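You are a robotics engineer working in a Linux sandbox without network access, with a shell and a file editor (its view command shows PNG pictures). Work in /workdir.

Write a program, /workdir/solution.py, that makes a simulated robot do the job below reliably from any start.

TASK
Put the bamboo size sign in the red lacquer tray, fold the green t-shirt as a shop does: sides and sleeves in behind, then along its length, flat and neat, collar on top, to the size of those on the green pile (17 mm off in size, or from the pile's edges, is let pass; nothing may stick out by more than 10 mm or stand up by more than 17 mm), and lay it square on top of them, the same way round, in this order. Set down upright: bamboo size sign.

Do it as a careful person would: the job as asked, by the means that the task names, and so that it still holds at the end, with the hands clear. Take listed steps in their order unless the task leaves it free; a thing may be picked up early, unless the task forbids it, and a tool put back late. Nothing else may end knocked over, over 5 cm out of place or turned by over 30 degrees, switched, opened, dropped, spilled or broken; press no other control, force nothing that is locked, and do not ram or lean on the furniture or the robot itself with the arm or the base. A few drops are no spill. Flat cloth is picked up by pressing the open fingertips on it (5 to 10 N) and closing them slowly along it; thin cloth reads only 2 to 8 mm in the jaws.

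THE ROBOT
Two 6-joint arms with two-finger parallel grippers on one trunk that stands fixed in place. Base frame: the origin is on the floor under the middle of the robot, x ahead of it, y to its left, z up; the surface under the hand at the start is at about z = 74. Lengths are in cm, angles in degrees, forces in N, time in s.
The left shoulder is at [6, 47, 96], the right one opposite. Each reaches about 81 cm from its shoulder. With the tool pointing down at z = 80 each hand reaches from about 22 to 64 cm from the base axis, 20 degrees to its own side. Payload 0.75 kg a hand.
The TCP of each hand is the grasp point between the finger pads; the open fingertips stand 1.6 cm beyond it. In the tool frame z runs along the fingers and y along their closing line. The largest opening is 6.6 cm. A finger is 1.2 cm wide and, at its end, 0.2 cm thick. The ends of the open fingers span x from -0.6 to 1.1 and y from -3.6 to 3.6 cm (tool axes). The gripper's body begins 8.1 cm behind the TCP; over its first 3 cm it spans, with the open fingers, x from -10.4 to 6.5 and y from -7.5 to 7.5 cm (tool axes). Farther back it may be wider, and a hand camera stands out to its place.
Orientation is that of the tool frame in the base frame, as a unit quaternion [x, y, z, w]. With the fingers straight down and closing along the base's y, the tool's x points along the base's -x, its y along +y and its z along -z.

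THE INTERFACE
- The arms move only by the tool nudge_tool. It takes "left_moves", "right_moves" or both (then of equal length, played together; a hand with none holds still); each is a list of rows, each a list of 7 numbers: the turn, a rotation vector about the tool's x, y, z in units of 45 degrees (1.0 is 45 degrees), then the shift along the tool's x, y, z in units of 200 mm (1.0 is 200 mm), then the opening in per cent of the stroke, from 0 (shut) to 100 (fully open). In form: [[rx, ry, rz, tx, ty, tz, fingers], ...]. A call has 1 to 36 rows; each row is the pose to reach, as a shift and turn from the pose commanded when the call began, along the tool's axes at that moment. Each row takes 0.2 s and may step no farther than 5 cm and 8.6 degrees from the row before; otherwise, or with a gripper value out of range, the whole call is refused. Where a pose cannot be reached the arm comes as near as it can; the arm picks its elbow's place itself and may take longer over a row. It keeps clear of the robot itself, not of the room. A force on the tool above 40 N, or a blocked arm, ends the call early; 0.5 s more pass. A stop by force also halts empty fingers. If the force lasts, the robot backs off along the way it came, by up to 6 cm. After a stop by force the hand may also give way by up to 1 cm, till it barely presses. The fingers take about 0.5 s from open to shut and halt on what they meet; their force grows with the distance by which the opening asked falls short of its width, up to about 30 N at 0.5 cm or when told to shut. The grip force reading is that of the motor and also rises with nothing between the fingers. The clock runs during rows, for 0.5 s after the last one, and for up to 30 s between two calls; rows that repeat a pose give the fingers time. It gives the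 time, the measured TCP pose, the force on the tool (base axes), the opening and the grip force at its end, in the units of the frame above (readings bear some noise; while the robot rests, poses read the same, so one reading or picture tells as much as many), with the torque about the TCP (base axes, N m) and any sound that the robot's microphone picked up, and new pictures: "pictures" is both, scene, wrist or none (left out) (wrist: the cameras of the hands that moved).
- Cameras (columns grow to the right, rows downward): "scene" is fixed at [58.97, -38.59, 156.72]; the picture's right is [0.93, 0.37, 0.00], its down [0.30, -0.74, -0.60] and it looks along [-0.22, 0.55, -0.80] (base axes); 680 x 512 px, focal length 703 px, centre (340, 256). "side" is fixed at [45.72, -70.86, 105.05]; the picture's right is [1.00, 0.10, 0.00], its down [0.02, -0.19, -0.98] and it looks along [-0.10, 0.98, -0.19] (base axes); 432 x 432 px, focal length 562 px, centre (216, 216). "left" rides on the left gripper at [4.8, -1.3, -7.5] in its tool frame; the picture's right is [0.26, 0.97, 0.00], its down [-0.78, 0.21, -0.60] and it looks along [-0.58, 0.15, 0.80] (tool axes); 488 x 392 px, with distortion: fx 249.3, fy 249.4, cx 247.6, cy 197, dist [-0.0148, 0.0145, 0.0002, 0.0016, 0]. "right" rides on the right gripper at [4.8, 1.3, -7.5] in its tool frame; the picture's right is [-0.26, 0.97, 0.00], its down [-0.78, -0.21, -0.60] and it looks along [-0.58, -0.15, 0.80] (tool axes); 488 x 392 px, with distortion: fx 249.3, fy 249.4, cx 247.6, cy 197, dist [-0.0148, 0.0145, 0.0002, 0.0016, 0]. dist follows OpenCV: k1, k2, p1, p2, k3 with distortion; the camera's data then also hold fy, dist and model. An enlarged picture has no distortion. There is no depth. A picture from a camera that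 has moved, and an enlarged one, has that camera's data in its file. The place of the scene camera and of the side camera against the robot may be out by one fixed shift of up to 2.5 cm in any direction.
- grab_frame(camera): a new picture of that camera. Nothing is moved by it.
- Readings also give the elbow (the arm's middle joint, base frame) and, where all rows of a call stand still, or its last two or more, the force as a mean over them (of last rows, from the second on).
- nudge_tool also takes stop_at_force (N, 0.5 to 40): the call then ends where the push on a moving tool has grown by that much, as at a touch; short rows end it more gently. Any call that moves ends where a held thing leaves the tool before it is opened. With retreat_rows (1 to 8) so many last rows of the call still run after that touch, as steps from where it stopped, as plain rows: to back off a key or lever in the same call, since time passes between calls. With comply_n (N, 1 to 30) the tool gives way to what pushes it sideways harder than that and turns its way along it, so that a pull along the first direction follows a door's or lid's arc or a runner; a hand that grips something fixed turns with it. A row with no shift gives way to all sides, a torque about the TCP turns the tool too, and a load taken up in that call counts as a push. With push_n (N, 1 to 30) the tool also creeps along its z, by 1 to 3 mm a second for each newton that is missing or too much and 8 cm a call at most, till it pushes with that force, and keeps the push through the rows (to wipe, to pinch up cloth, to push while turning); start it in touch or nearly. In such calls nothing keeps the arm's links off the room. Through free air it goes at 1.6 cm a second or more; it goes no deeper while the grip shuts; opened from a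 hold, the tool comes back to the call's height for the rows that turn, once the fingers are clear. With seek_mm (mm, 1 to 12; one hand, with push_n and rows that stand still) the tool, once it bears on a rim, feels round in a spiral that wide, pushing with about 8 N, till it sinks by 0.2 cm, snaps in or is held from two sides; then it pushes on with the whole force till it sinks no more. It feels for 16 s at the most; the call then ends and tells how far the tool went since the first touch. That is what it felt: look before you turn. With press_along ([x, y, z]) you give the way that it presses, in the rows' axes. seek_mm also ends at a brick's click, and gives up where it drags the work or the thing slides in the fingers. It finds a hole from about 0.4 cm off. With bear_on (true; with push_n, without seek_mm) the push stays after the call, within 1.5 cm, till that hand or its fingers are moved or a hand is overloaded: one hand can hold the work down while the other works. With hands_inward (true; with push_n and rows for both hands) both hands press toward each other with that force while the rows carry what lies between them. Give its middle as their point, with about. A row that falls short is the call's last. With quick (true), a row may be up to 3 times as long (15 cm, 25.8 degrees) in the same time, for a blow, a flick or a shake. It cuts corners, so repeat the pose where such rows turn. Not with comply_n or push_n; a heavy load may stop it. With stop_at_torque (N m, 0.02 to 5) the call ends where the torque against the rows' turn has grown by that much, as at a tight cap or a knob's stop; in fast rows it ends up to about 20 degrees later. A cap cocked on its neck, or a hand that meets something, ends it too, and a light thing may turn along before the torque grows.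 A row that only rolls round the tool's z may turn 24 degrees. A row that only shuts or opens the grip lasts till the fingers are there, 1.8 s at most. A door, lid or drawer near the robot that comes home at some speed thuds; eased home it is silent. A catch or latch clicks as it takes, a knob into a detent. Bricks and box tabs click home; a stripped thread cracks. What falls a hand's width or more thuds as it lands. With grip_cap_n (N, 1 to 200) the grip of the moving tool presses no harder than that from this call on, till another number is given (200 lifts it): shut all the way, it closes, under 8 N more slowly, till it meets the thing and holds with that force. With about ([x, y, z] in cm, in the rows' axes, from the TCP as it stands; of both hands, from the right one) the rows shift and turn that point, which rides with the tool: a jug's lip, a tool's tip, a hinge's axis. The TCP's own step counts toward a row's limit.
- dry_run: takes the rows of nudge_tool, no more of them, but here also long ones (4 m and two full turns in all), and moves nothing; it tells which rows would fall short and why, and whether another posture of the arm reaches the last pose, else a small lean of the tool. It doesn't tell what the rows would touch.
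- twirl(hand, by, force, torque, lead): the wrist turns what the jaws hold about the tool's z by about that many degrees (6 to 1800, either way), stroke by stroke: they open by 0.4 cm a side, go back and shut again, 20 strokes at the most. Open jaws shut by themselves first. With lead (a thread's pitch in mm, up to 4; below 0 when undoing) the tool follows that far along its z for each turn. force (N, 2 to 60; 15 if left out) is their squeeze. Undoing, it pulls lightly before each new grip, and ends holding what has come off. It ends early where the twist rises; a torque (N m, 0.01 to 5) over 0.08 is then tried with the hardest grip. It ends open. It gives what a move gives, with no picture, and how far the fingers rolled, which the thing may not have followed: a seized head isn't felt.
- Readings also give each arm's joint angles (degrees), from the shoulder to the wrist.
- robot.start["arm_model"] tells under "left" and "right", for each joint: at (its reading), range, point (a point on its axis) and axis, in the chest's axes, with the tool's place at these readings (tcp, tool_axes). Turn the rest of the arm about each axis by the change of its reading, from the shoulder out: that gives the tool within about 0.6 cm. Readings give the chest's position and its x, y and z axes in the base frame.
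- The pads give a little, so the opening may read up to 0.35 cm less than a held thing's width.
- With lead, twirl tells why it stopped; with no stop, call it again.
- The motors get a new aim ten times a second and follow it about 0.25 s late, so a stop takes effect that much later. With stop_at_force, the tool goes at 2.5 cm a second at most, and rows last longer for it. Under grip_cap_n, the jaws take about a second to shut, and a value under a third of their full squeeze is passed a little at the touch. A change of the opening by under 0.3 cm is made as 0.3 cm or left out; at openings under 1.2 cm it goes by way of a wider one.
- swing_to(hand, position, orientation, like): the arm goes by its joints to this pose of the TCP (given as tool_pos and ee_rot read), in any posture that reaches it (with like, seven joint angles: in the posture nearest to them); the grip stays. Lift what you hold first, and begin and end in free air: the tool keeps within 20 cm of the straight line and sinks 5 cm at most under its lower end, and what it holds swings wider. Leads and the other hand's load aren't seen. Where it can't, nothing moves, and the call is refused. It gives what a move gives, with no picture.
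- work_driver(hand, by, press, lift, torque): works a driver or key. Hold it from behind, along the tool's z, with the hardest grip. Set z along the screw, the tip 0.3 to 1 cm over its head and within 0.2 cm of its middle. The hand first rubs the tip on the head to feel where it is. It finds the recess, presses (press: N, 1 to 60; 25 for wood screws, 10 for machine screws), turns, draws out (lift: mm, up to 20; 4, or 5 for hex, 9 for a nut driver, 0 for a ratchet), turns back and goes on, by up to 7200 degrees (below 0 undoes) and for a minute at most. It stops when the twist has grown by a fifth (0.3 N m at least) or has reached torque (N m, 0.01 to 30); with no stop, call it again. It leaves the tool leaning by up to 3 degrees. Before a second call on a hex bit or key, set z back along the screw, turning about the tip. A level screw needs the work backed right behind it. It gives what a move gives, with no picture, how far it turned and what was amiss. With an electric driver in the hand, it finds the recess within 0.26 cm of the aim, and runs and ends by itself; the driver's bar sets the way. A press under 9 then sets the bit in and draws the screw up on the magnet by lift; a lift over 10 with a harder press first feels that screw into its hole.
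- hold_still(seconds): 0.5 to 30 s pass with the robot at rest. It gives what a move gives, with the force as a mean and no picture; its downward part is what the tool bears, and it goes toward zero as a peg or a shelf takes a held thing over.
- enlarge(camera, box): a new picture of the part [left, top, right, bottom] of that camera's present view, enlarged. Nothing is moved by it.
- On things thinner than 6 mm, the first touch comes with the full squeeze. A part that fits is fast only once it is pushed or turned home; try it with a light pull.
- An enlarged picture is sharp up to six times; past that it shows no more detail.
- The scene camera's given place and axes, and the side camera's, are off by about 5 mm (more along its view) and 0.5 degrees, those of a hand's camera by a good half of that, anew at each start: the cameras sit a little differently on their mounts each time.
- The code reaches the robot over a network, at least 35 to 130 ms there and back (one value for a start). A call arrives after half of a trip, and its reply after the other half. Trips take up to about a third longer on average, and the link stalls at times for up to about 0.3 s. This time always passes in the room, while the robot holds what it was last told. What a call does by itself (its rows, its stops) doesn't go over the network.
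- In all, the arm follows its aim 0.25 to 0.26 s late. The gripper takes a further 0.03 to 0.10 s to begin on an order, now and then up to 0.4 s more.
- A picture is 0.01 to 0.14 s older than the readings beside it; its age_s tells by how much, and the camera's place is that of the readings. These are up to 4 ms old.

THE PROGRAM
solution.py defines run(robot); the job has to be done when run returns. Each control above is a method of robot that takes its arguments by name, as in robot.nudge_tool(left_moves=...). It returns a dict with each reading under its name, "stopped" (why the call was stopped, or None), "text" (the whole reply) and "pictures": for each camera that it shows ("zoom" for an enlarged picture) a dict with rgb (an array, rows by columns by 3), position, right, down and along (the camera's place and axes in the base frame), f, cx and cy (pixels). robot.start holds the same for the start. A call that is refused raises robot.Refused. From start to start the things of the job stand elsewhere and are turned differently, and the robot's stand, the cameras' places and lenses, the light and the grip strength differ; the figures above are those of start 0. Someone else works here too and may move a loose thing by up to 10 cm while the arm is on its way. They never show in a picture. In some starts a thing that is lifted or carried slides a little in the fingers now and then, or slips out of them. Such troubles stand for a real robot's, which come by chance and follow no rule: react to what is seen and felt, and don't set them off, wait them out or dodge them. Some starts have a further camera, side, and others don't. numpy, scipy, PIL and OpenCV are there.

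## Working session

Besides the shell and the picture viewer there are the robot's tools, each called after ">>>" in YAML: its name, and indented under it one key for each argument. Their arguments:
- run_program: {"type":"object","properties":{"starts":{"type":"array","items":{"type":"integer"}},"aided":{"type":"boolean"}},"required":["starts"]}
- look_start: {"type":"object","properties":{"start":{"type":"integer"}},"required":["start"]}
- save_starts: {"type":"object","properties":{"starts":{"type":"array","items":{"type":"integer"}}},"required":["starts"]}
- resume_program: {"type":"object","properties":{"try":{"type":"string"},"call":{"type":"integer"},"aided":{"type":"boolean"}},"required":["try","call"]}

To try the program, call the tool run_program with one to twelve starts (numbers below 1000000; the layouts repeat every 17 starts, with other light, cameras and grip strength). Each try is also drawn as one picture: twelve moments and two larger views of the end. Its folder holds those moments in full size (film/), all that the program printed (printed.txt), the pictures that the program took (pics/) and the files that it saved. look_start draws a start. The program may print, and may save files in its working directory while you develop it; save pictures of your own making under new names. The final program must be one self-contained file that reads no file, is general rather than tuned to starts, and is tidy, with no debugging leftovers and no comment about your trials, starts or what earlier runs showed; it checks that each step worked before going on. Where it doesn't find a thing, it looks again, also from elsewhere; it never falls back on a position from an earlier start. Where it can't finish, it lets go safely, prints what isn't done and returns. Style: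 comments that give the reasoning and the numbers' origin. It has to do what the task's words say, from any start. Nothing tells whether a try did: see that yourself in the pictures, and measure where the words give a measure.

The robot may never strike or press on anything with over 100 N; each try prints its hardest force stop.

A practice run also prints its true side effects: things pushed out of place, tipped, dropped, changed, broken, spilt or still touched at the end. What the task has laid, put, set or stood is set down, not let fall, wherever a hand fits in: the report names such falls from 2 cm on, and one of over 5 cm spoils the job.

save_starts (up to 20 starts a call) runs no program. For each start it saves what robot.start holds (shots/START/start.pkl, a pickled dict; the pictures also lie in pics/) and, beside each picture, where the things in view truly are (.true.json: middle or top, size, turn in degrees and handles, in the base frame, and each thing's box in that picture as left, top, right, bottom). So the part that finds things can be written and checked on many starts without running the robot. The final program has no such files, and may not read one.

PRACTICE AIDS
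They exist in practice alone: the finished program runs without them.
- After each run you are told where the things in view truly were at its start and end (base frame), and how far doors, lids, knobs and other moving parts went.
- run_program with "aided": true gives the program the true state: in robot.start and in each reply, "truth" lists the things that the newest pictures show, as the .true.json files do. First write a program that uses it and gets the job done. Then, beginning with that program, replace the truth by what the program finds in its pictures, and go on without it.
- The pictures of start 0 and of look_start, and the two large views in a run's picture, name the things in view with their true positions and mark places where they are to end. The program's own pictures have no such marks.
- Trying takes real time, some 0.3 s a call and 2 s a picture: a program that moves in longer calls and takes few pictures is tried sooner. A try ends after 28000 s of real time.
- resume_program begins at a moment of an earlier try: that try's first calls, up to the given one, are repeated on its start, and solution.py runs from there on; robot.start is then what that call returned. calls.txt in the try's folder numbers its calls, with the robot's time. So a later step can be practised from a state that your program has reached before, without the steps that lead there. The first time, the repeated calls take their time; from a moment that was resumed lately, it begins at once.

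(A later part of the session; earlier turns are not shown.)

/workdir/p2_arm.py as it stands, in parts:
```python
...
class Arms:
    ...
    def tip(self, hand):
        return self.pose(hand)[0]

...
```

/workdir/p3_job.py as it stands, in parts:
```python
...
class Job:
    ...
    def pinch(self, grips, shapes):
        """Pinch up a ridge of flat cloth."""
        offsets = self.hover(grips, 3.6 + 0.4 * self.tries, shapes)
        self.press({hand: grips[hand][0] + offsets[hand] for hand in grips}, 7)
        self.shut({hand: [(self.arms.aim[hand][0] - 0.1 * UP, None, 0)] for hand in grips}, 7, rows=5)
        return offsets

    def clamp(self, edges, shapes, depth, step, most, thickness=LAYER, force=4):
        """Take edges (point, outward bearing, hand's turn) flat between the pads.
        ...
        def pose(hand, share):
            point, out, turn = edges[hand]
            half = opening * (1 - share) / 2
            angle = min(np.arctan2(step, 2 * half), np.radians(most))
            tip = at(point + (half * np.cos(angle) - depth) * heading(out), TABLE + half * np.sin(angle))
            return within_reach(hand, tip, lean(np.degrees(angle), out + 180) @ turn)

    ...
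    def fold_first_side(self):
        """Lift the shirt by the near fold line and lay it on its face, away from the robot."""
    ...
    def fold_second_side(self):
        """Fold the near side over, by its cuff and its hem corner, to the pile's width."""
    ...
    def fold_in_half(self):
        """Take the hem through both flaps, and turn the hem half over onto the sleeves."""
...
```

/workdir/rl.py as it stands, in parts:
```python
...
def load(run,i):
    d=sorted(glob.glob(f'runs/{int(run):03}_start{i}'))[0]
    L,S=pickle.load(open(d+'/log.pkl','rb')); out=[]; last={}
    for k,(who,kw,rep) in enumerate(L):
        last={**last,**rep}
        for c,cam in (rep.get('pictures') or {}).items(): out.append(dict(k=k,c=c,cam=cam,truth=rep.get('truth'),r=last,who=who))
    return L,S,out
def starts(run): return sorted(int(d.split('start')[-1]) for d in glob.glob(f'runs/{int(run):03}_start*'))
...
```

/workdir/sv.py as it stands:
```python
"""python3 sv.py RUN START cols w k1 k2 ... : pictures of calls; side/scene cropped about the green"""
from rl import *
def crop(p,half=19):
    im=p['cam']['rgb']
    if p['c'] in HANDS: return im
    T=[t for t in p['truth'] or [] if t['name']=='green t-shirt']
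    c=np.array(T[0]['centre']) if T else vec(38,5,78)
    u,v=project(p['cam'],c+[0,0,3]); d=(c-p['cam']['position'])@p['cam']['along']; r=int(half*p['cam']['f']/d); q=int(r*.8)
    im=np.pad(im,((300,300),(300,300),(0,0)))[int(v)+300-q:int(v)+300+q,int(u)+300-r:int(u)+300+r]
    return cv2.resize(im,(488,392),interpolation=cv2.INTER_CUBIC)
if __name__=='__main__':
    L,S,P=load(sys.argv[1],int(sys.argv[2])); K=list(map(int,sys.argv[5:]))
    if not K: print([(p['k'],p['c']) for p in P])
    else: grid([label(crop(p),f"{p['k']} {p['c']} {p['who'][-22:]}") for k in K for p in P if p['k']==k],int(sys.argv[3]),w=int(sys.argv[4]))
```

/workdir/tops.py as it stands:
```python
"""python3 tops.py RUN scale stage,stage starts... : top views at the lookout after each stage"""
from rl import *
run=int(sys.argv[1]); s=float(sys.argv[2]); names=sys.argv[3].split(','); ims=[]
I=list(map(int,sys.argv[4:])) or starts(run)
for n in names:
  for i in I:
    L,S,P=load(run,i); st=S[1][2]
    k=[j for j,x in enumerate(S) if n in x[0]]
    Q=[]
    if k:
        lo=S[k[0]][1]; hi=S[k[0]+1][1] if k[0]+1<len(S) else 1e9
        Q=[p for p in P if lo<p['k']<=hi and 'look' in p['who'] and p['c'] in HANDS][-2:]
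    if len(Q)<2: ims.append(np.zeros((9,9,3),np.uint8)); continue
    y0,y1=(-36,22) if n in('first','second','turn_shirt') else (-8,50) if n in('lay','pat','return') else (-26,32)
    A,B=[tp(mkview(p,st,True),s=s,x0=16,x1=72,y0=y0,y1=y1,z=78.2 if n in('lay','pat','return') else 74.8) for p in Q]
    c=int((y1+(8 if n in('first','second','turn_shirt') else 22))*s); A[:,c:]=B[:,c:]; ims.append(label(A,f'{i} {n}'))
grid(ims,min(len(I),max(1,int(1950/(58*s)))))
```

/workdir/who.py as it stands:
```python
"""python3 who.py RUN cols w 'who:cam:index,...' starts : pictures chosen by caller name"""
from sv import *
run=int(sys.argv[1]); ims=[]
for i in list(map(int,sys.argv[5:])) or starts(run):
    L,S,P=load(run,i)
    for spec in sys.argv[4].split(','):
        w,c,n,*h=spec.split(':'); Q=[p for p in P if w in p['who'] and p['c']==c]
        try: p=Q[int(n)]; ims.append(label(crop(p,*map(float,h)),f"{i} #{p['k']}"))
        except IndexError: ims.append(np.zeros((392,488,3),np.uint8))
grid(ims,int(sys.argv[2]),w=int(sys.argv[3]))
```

View /workdir/v/a.jpg

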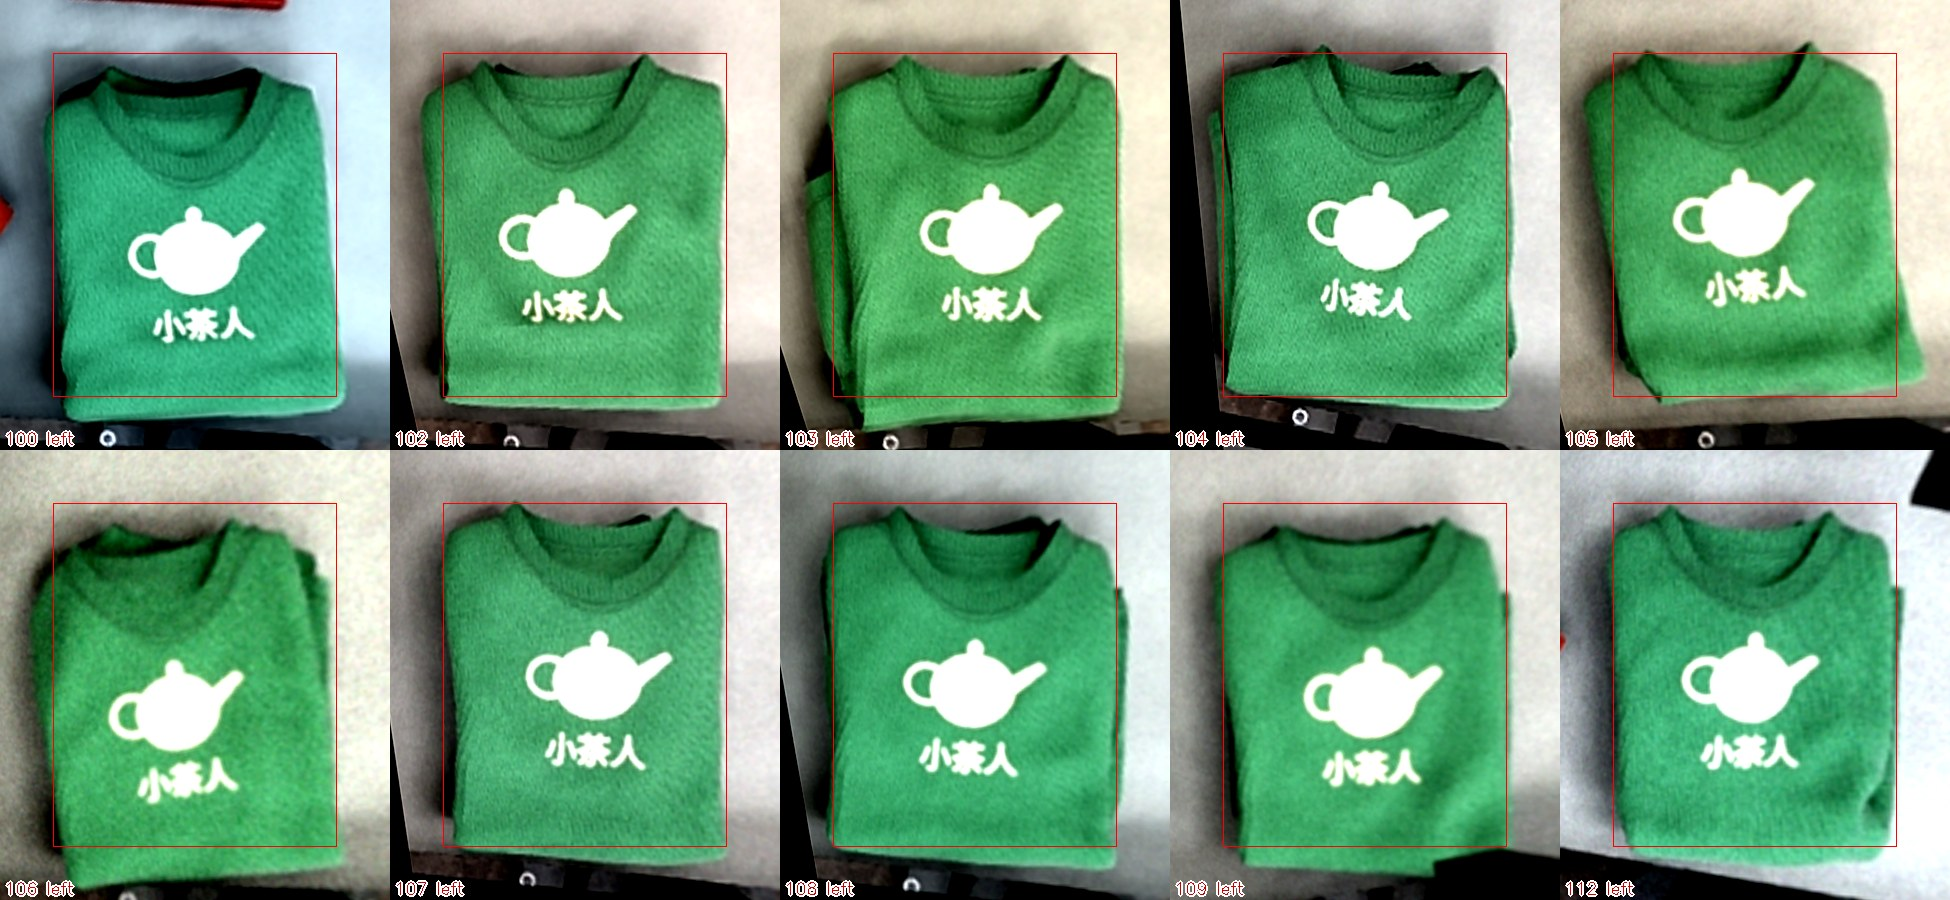

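```bash
cd /workdir && cat > t14.py <<'E'
from rl import *
run=int(sys.argv[1])
for i in starts(run):
    L,S,P=load(run,i)
    def T(k): return [t for p in P if p['k']<=k for t in p['truth'] or [] if t['name']=='green t-shirt'][-1]
    K={s[0]:s[1] for s in S}
    t=T(K['turn_strip']); c=np.array(t['corners'])[:,:2]; c=c[np.argsort(c[:,1])]; h,n=c[:2].mean(0),c[2:].mean(0); ax=(n-h)/np.linalg.norm(n-h); lf=np.array([ax[1],-ax[0]])
    nb=(t['neck'][:2]-h)@lf; oc=(np.array(t['own_corners'])[:2,:2]-h)
    g=[r for w,kw,r in L if w=='fold_in_half.clamp.shut'][-1]; e=[r for w,kw,r in L if w=='attempt.fold_in_half.let_go'][-1]
    n0,n1=T(K['fold_in_half'])['neck'],T(K['fetch_pile'])['neck']; pose=[s[2]['poses'][0] for s in S if s[0]=='fetch_pile'][0]
    f=lambda r:(tip(r,'left')-tip(r,'right'))[:2].round(1); m=lambda r:((tip(r,'left')+tip(r,'right'))/2)[:2].round(1)
    print(i,f"W {abs((c[0]-c[1])@lf):.1f} {abs((c[2]-c[3])@lf):.1f} neckbase {nb:.1f} flaps {(oc@lf).round(1)} {(oc@ax).round(1)} top {t['top_z']} | yaw {pose[2]-180:.1f} grip {m(g)} d {f(g)} end {m(e)} d {f(e)} neck {n0[1]:.1f}->{n1[1]:.1f} off {m(e)[1]-n1[1]+nb:.1f}")
E
python3 t14.py 016; python3 tops.py 016 5.5 turn_shirt,first,second; grep -h "# errors" runs/016_*/log.txt
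```

```text
100 W 15.7 16.7 neckbase 0.3 flaps [ 1.4 -1.9] [0.5 1.1] top 76.4 | yaw 1.3 grip [53.1 -1.6] d [-0.1 11.7] end [28.4 -2.6] d [ 1.3 11.1] neck -0.5->-1.5 off -0.8
101 W 17.2 15.9 neckbase -0.2 flaps [ 2.2 -0.9] [0.3 1.1] top 76.5 | yaw 3.8 grip [52.7 -0. ] d [ 1. 11.] end [28.8 -2.2] d [ 0.1 10.3] neck -1.4->-0.6 off -1.8
102 W 17.2 17.4 neckbase 0.6 flaps [ 1.  -2.2] [-0.1  0.8] top 76.5 | yaw 1.9 grip [53.  -0.1] d [ 0.9 11.3] end [28.1 -1.4] d [-0.3 12.1] neck 0.3->0.3 off -1.1
103 W 16.3 17.0 neckbase -0.6 flaps [ 1.1 -1.9] [0.9 0.4] top 76.5 | yaw -2.6 grip [52.2 -2. ] d [ 1.8 11.5] end [28.  -0.8] d [ 0.9 11.4] neck 1.0->-1.8 off 0.4
104 W 16.7 15.5 neckbase -2.5 flaps [-0.3 -6.5] [ 1.5 -1. ] top 77.7 | yaw -1.3 grip [53.7 -1.1] d [-1.6 11.7] end [27.6 -0.3] d [ 1.2 11.3] neck -1.0->0.4 off -3.2
105 W 16.3 17.6 neckbase 0.6 flaps [ 0.8 -2.9] [0.5 0.1] top 76.5 | yaw -1.1 grip [51.8 -1. ] d [ 1.  11.7] end [28.  -0.8] d [ 0.1 10.8] neck 0.9->-0.9 off 0.7
106 W 16.1 17.6 neckbase -0.9 flaps [ 1.4 -2.4] [0.7 0.1] top 76.4 | yaw -0.5 grip [53.6 -0.8] d [-0.8 11.3] end [29.3 -0.8] d [ 0.8 10.3] neck -0.4->1.5 off -3.2
107 W 16.6 16.2 neckbase 0.0 flaps [ 1.2 -0.5] [0.4 1.2] top 76.2 | yaw 0.8 grip [52.9 -1.1] d [-0.2 10.8] end [28.4 -1.5] d [-0.1 10.1] neck -0.4->-1.2 off -0.3
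108 W 16.9 16.8 neckbase -0.5 flaps [ 0.7 -3.9] [0.2 0.4] top 77.3 | yaw -0.9 grip [52.6 -1.8] d [-0.4 12.4] end [28.3 -1.3] d [ 1.4 12.5] neck -0.1->1.9 off -3.7
109 W 17.8 16.5 neckbase -0.8 flaps [ 1.8 -2.3] [0.8 0.3] top 76.7 | yaw 3.5 grip [53.1 -0.1] d [-0.  11.4] end [29.2 -1.7] d [ 0.2 10. ] neck -1.0->-0.9 off -1.6
110 W 15.5 17.1 neckbase -0.9 flaps [ 1.3 -1.7] [0.5 0.8] top 76.4 | yaw 0.8 grip [52.1 -1.7] d [-0.3 10.8] end [27.8 -2. ] d [-0.9 11.5] neck -0.7->-2.6 off -0.3
112 W 16.7 16.7 neckbase -0.6 flaps [ 0.1 -2.4] [0.7 0.4] top 77.2 | yaw 4.9 grip [52.2 -0.1] d [-1.4 11.7] end [28.7 -2.5] d [-0.9 11. ] neck -1.8->0.3 off -3.4
  # errors [0.08, 0.16, 0.21, 2.47, 0.22, 1.27] [-0.0, -0.1, -0.01, -1.21, -0.82, -6.16] [-0.35, -0.31, -1.13, 0.1, 0.29, 0.28]
  # errors [-0.05, -0.14, 0.09, 1.36, 0.71, -3.82] [0.14, 0.13, 0.15, 2.1, -0.18, 3.3] [-0.34, 0.06, -1.02, -0.08, 0.24, -0.05]
  # errors [0.06, 0.01, 0.23, -0.35, 0.08, 1.8] [-0.12, -0.09, 0.62, -0.67, -0.07, 0.98] [0.27, 0.41, -0.95, -0.23, -0.12, -0.04]
  # errors [0.14, -0.31, 0.54, -1.42, -0.39, 1.52] [-0.13, 0.27, 0.27, 3.03, -0.64, 2.61] [-0.03, 0.12, 0.37, 0.28, 0.21, -0.07]
  # errors [0.23, -0.17, 0.07, -1.87, 3.19, 2.04] [-0.12, 0.42, 0.24, 1.38, -0.36, -1.87] [-0.38, -1.16, -0.24, 0.46, 0.3, 0.04]
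  # errors [0.43, 0.09, 0.12, 2.99, -2.53, -2.79] [-0.21, -0.14, 0.58, 0.33, 3.38, 0.3] [-1.11, 0.14, -0.38, -0.03, -0.34, 0.31]
  # errors [0.05, 0.38, 0.2, 2.23, 1.84, 1.21] [-0.15, -0.14, 0.14, -0.47, -0.71, -2.46] [0.47, -1.22, -0.01, -0.02, -0.21, 0.17]
  # errors [-0.17, 0.06, 0.35, 0.18, 0.88, -0.34] [0.1, 0.14, 0.02, 1.13, 0.08, 2.24] [0.39, -0.97, 1.06, -0.34, 0.04, -0.02]
  # errors [0.05, 0.23, 0.42, -0.27, 0.88, 2.06] [-0.31, -0.1, 0.16, 1.56, 0.9, -1.66] [1.23, -0.63, -0.09, 0.03, -0.21, 0.06]
  # errors [-0.03, 0.1, 0.7, 3.86, -1.76, 0.67] [0.13, -0.15, 0.44, 0.49, -2.77, -0.4] [-0.48, 0.18, 0.31, 0.11, -0.38, -0.23]
  # errors [-0.09, -0.17, 0.7, -4.53, -1.24, -0.41] [0.12, 0.27, 0.31, 0.63, -0.56, -0.81] [-0.17, -0.43, 0.34, 0.49, 0.05, -0.08]
  # errors [-0.17, 0.26, 0.47, -2.02, -0.03, -1.79] [0.13, -0.07, 0.33, -1.82, -1.65, 1.53] [0.15, -0.82, -0.54, -0.11, 0.28, -0.06]
```

View /workdir/v/a.jpg

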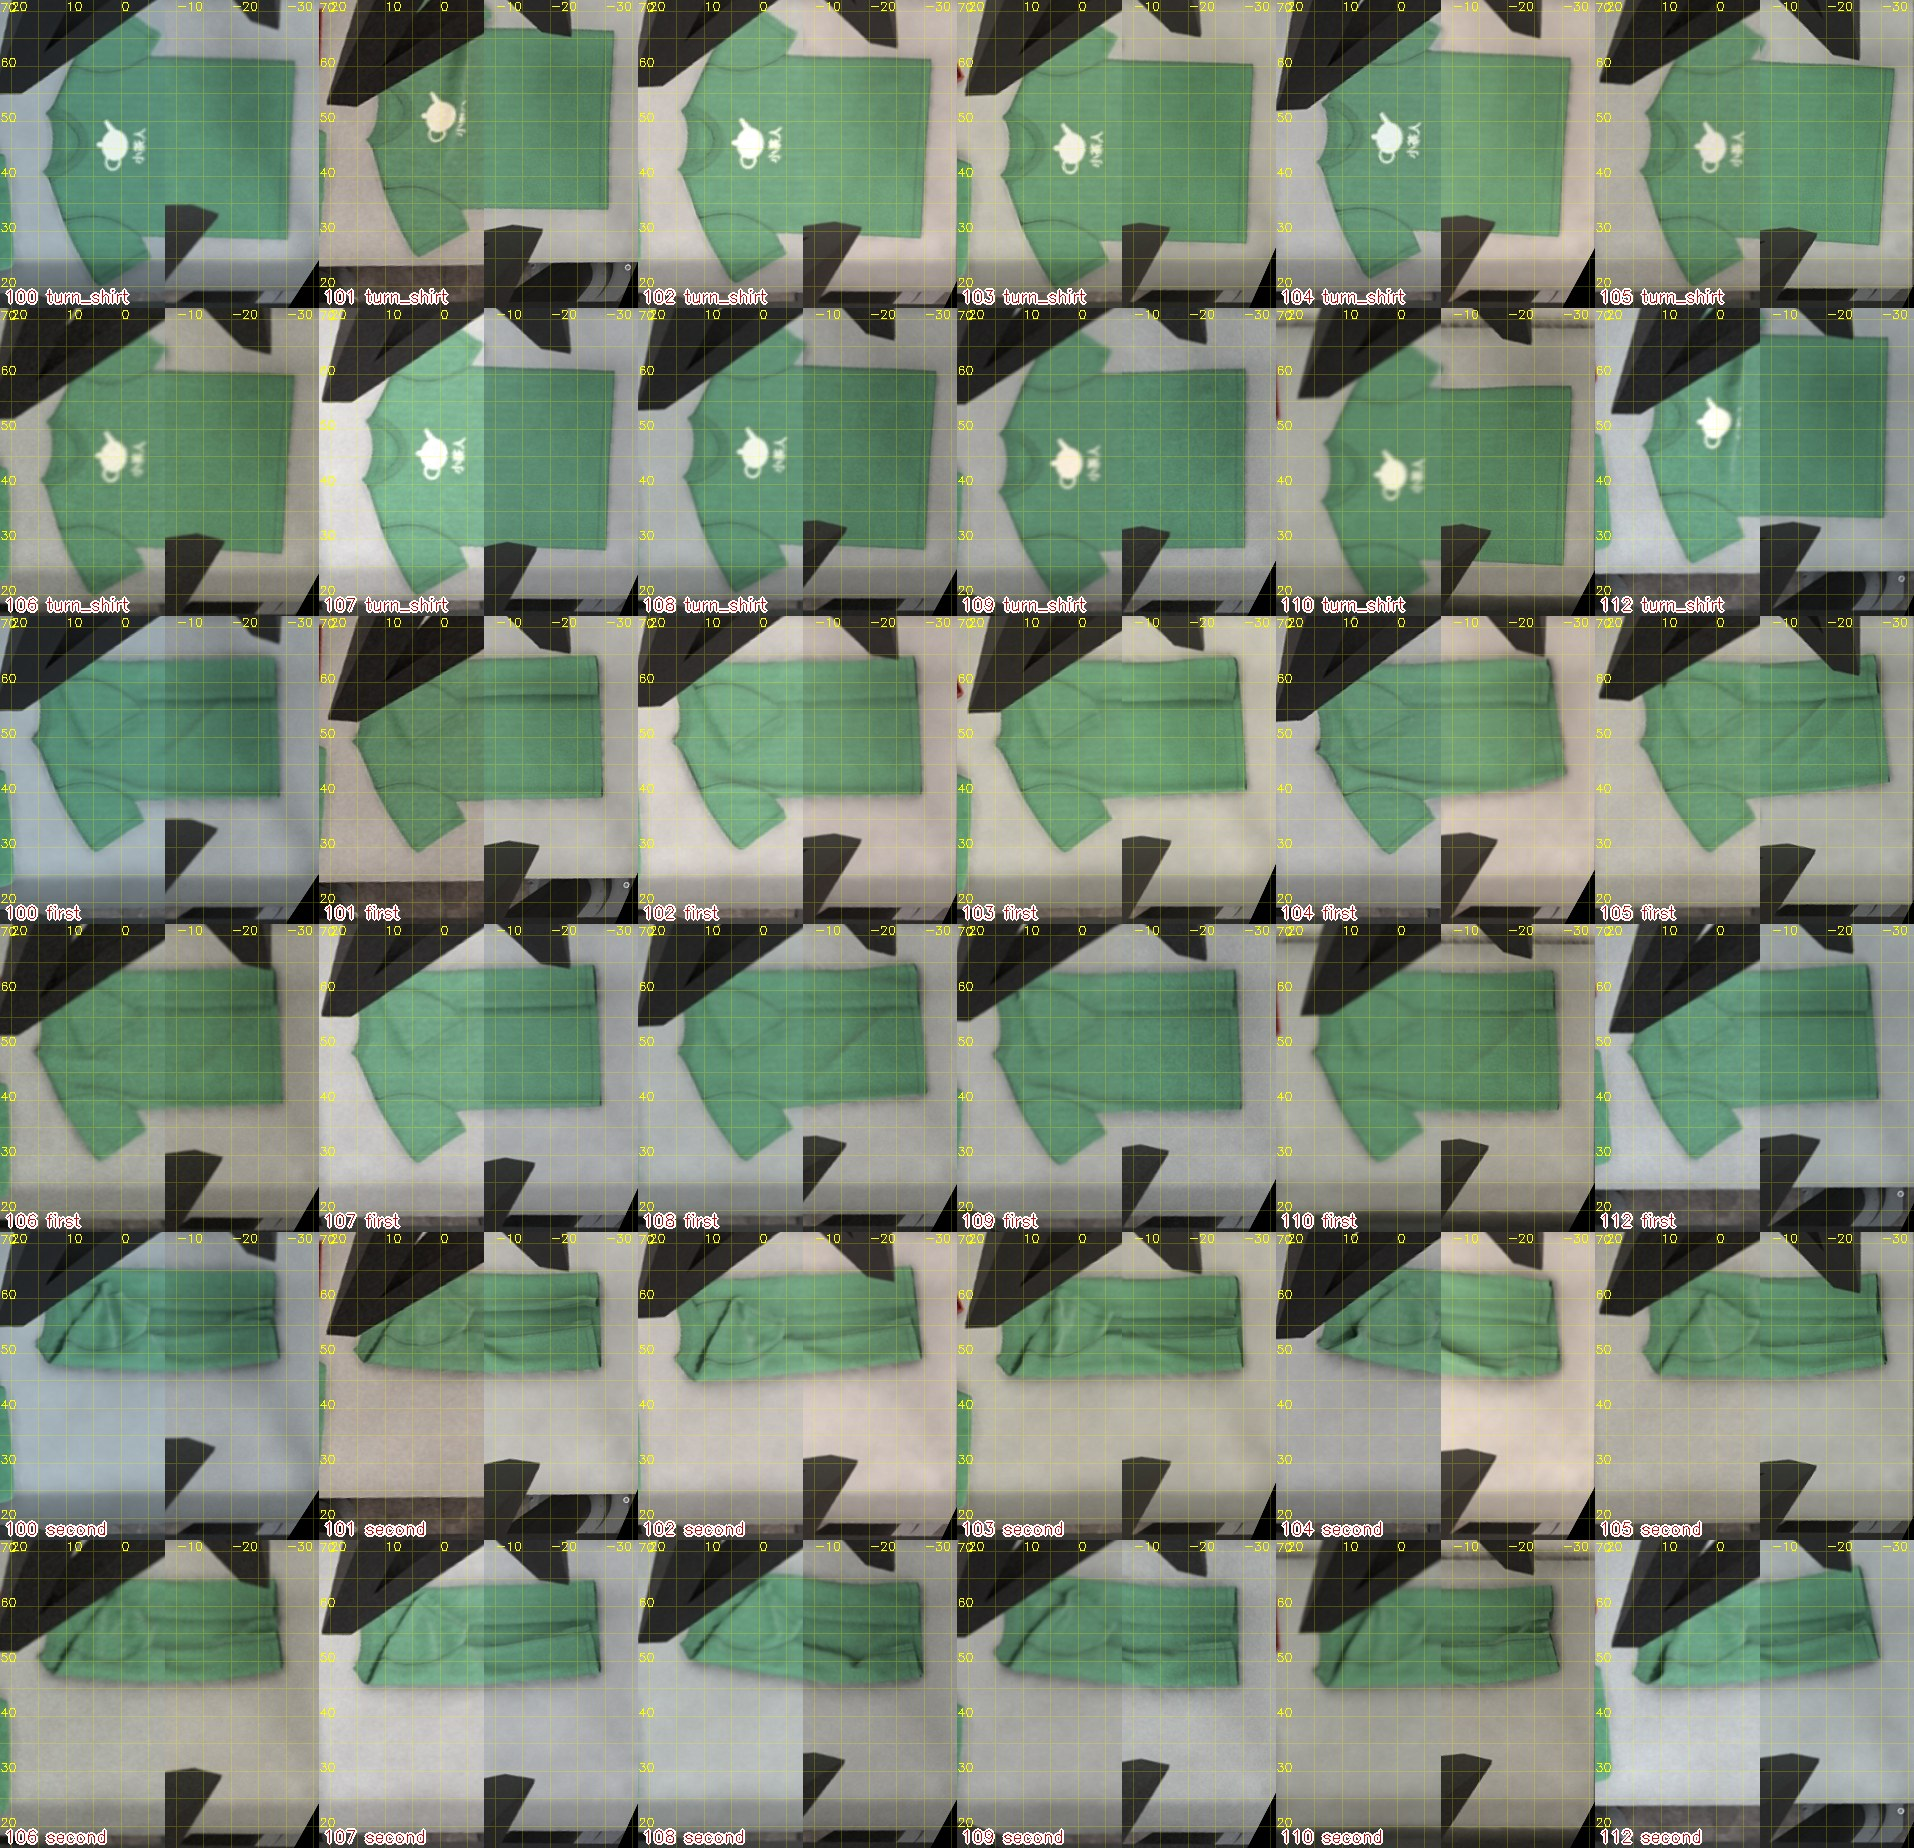

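```bash
cd /workdir && cat > t15.py <<'E'
from rl import *
run=int(sys.argv[1])
for i in starts(run):
    L,S,P=load(run,i)
    R=lambda n,k=-1:[r for w,kw,r in L if w==n][k]
    d=lambda r:(tip(r,'left')-tip(r,'right')).round(1); z=lambda r:(round(tip(r,'left')[2]-74,1),round(tip(r,'right')[2]-74,1)); w=lambda r:f"{r['left_width']}/{r['right_width']}"
    g=R('fold_first_side.pinch.shut'); a=R('attempt.fold_first_side.carry',0); b=R('attempt.fold_first_side.carry',1)
    c=R('fold_second_side.clamp.shut'); e=R('attempt.fold_second_side.carry')
    print(i,'first',d(g),d(a),d(b),w(a),'z %s %s'%z(b),'| second',d(c),d(e),w(e),'z %s %s'%z(e),'F',np.round(e['left_force']),np.round(e['right_force']))
E
python3 t15.py 016; sed -n '/== fold_first/,/== turn_strip/p' runs/016_start104/log.txt | cut -c1-200; python3 who.py 016 6 325 'fold_second_side.let_go.snap:side:0:24,attempt.fold_second_side.snap:side:0:24'
```

```text
100 first [-0.1 34.   0.1] [ 0.8 36.  -0.6] [ 1.2 35.   0.4] 0.35/0.35 z 1.7 1.4 | second [-9.6 29.7  0.1] [ 5.3 29.4  1.2] 0.23/0.2 z 1.8 0.6 F [ 2. -2.  2.] [12.  6. -1.]
101 first [ 0.3 34.3  0. ] [ 0.3 35.9 -0.7] [ 0.8 35.1  0.1] 0.32/0.36 z 1.5 1.4 | second [-9.3 30.3 -0.1] [ 4.8 29.6  0.4] 0.19/0.2 z 2.1 1.6 F [ 1. -1.  2.] [-0.  0.  3.]
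102 first [ 0.4 34.4 -0.1] [ 0.  36.4 -0.8] [ 0.5 35.6 -0.2] 0.33/0.33 z 1.4 1.6 | second [-9.  29.7 -0.1] [ 4.4 30.   0.7] 0.17/0.2 z 2.1 1.4 F [ 0. -1.  3.] [-8. -2.  3.]
103 first [ 0.  35.2 -0. ] [ 0.5 36.6 -1. ] [ 1.1 35.5  0.1] 0.32/0.32 z 1.6 1.4 | second [-10.4  29.9  -0.2] [ 5.8 30.5  0.1] 0.21/0.21 z 1.9 1.8 F [-4.  2.  2.] [0. 1. 2.]
104 first [-0.3 33.6 -0.1] [ 0.9 36.1 -0.7] [ 0.6 34.7 -0.2] 0.31/0.47 z 1.3 1.5 | second [-12.9  27.3  -0.3] [ 7.2 28.6  1.7] 0.21/0.21 z 3.1 1.4 F [-25.  19.   7.] [ 6.  1. -0.]
105 first [ 0.7 33.7  0.2] [ 0.2 36.2 -0.9] [ 0.6 35.3  0. ] 0.29/0.27 z 1.6 1.5 | second [-11.9  29.3  -0. ] [ 6.2 29.9  1. ] 0.23/0.38 z 2.1 1.1 F [ 1. -1.  3.] [5. 2. 0.]
106 first [ 0.8 33.6 -0. ] [ 0.2 36.  -0.7] [ 1.  35.3  0.5] 0.32/0.35 z 1.8 1.3 | second [-10.   29.3  -0.4] [ 5.3 29.2  0.7] 0.19/0.22 z 2.1 1.4 F [-4.  2.  2.] [4. 2. 2.]
107 first [ 0.7 34.3  0.1] [ 0.3 35.9 -0.7] [ 0.5 35.2 -0.1] 0.33/0.33 z 1.5 1.5 | second [-9.3 29.6  0.1] [ 4.6 29.5  0.3] 0.21/0.21 z 1.7 1.4 F [ 3. -2.  2.] [-9. -3.  2.]
108 first [ 0.3 33.5 -0.2] [ 0.2 35.8 -0.8] [ 0.8 34.8  0.4] 0.33/0.36 z 1.8 1.4 | second [-11.4  28.5  -0.4] [ 6.5 29.1  0.1] 0.26/0.2 z 1.6 1.6 F [-11.   7.   3.] [2. 1. 1.]
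109 first [-2.9 34.4  0.1] [ 0.6 35.7 -0.8] [ 1.1 35.1 -0.2] 0.32/0.32 z 1.4 1.6 | second [-9.2 30.7 -0.1] [ 6.  29.6  0.2] 0.42/0.21 z 1.9 1.7 F [ 1. -3.  4.] [-2. -2.  2.]
110 first [-0.7 34.9 -0.1] [ 0.2 36.4 -0.5] [ 0.3 35.6 -0.2] 0.32/0.34 z 1.8 1.9 | second [-8.3 30.5  0. ] [ 6.1 30.4  1.2] 0.25/0.23 z 1.8 0.6 F [-5.  2.  2.] [14.  3. -2.]
112 first [ 0.5 33.8 -0.2] [ 0.4 35.9 -1. ] [ 0.8 35.   0.2] 0.35/0.38 z 1.5 1.3 | second [-10.   29.5  -0.2] [ 5.4 29.6  0.5] 0.22/0.22 z 1.9 1.5 F [ 3. -2.  3.] [-12.  -4.   3.]
== fold_first_side (after call 30) cpu=1.1
  # part [43.86, -31.2, 84.39] 1.0
  # part [45.36, -30.25, 86.1] 1.0
[31] pinch.hover.travel t=36.4 | l [37.8, 9.3, 83.3] F=[-5, 7, 1] w=3.56 g=0 | r [36.4, -25.8, 84.0] F=[1, 0, 3] w=3.59 g=0
[32] fold_first_side.pinch.hover t=37.8 | l [38.1, 8.8, 76.9] F=[2, -1, 3] w=3.56 g=0 | r [36.6, -25.6, 77.3] F=[0, 1, 3] w=3.59 g=0
  # hand error left [0.47, 0.61, 0.05, 0.51, 0.18, 4.65] [0.19, 0.0, 0.0]
  # hand error right [-0.02, -0.13, -0.05, -0.56, -0.17, 0.48] [0.18, 0.0, 0.0]
[35] pinch.press.shift t=41.0 | l [37.1, 8.0, 74.2] F=[-3, 4, 9] w=3.56 g=0 | r [36.4, -25.7, 74.2] F=[0, 0, 7] w=3.59 g=0
[36] fold_first_side.pinch.shut t=43.5 | l [37.2, 7.8, 74.1] F=[1, 1, 10] w=0.21 g=27 | r [36.6, -25.7, 74.2] F=[-1, 0, 9] w=0.36 g=23
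[37] fold_first_side.check_grip.shift t=44.3 | l [36.9, 8.2, 74.1] F=[6, -8, -1] w=0.21 g=27 | r [36.1, -26.0, 74.7] F=[5, 3, -4] w=0.36 g=23
[38] attempt.fold_first_side.check_grip t=45.5 | l [36.7, 8.2, 74.2] F=[3, -5, 2] w=4.99 g=0 | r [36.1, -26.1, 74.7] F=[3, 2, -3] w=4.99 g=0
[39] fold_first_side.check_grip.shift t=46.6 | l [36.4, 8.7, 80.3] F=[0, 0, -4] w=4.99 g=0 | r [35.8, -26.4, 81.2] F=[-1, 0, -3] w=4.99 g=0
  # the cloth is not in the jaws
[40] attempt.look.travel t=49.0 | l [31.0, 39.4, 115.1] F=[0, -1, -4] w=6.6 g=0 | r [39.8, -37.3, 114.0] F=[-6, -2, -6] w=6.6 g=0
  # part [44.42, -31.29, 86.04] 0.84
  # part [45.98, -30.49, 85.02] 0.79
[43] pinch.hover.travel t=51.1 | l [36.8, 9.0, 84.1] F=[-5, 6, 0] w=4.0 g=0 | r [36.7, -25.7, 84.8] F=[1, 0, 2] w=3.95 g=0
[44] fold_first_side.pinch.hover t=52.5 | l [37.3, 8.4, 77.1] F=[-1, 1, 3] w=4.0 g=0 | r [36.9, -25.6, 77.4] F=[0, 0, 2] w=3.95 g=0
  # hand error left [0.48, 0.78, 0.26, 0.66, 0.16, 4.42] [0.21, 0.0, 0.0]
  # hand error right [0.04, 0.18, 0.18, 0.49, -1.03, -1.69] [0.21, 0.0, 0.0]
[47] pinch.press.shift t=55.6 | l [36.8, 7.7, 74.2] F=[-3, 4, 9] w=3.98 g=0 | r [37.0, -26.1, 74.2] F=[1, 1, 7] w=3.95 g=0
[48] fold_first_side.pinch.shut t=58.4 | l [36.9, 7.5, 74.1] F=[-3, 4, 11] w=0.31 g=27 | r [37.1, -26.1, 74.2] F=[-2, -1, 10] w=0.47 g=27
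[49] attempt.fold_first_side.check_grip t=59.2 | l [36.9, 7.5, 74.1] F=[-3, 5, 10] w=0.31 g=28 | r [37.1, -26.1, 74.2] F=[-2, 0, 10] w=0.47 g=27
[50] attempt.fold_first_side.carry t=62.6 | l [23.6, 10.7, 111.7] F=[1, -4, -4] w=0.31 g=28 | r [22.7, -25.4, 112.4] F=[1, 3, -4] w=0.47 g=27
[51] attempt.fold_first_side.carry t=67.8 | l [60.3, 10.3, 75.3] F=[-9, 6, 3] w=0.31 g=27 | r [59.8, -24.4, 75.5] F=[-7, -1, 3] w=0.47 g=27
[52] attempt.fold_first_side t=68.8 | l [60.7, 10.8, 75.4] F=[-8, 5, 4] w=2.39 g=0 | r [60.3, -24.8, 75.6] F=[3, 1, 1] w=2.37 g=0
[54] attempt.fold_first_side.carry t=70.7 | l [63.2, 11.8, 80.8] F=[0, 0, -5] w=2.39 g=0 | r [62.4, -25.6, 81.7] F=[8, 4, -3] w=2.37 g=0
[55] fold_first_side.look.travel t=72.9 | l [31.5, 39.0, 114.8] F=[0, 0, -4] w=6.58 g=0 | r [39.3, -37.2, 113.1] F=[0, 1, -4] w=6.6 g=0
== fold_second_side (after call 57) cpu=2.0
  # part [59.24, -28.7, 98.27] 1.0
  # part [58.36, -28.54, 97.21] 0.93
  # far [6.09, 9.66]
[58] clamp.hover.travel t=75.1 | l [30.2, 0.3, 83.4] F=[-3, 10, 0] w=4.58 g=0 | r [41.7, -28.4, 84.6] F=[0, 0, 4] w=4.63 g=0
[59] fold_second_side.clamp.hover t=76.5 | l [30.5, -0.2, 77.1] F=[0, -1, 2] w=4.58 g=0 | r [41.7, -28.2, 77.5] F=[0, 0, 3] w=4.63 g=0
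  # hand error left [0.84, 1.16, -0.26, 1.92, 0.77, 4.46] [0.4, 0.0, 0.0]
  # hand error right [0.28, 0.15, 0.02, 1.15, 1.21, -2.65] [0.33, 0.0, 0.0]
[62] clamp.press.shift t=79.0 | l [28.9, -0.8, 74.2] F=[-3, 9, 5] w=4.55 g=0 | r [41.3, -28.4, 74.3] F=[-4, -3, 10] w=4.65 g=1
[65] fold_second_side.clamp.shut t=81.2 | l [30.7, -0.8, 74.2] F=[-1, -4, 10] w=0.21 g=26 | r [43.6, -28.1, 74.5] F=[-5, -2, 2] w=0.21 g=27
[68] attempt.fold_second_side.carry t=85.4 | l [57.9, 1.2, 77.1] F=[-25, 19, 7] w=0.21 g=27 | r [50.7, -27.4, 75.4] F=[6, 1, 0] w=0.21 g=27
  # ends [0.63, 0.08, 1.31] [-0.55, 0.41, 0.13]
[69] attempt.fold_second_side.let_go t=86.8 | l [58.1, 1.1, 77.6] F=[-28, 20, 9] w=2.42 g=0 | r [50.8, -27.4, 75.4] F=[0, 1, -1] w=2.42 g=0
[71] fold_second_side.let_go.carry t=88.6 | l [61.0, 0.0, 80.3] F=[-2, 1, -2] w=2.42 g=0 | r [54.4, -27.7, 81.6] F=[3, 1, -3] w=2.42 g=0
[72] fold_second_side.look.travel t=91.3 | l [31.2, 39.0, 114.9] F=[-1, 0, -4] w=6.6 g=0 | r [39.8, -37.6, 113.7] F=[-1, 1, -3] w=6.58 g=0
== turn_strip (after call 75) cpu=2.5
```

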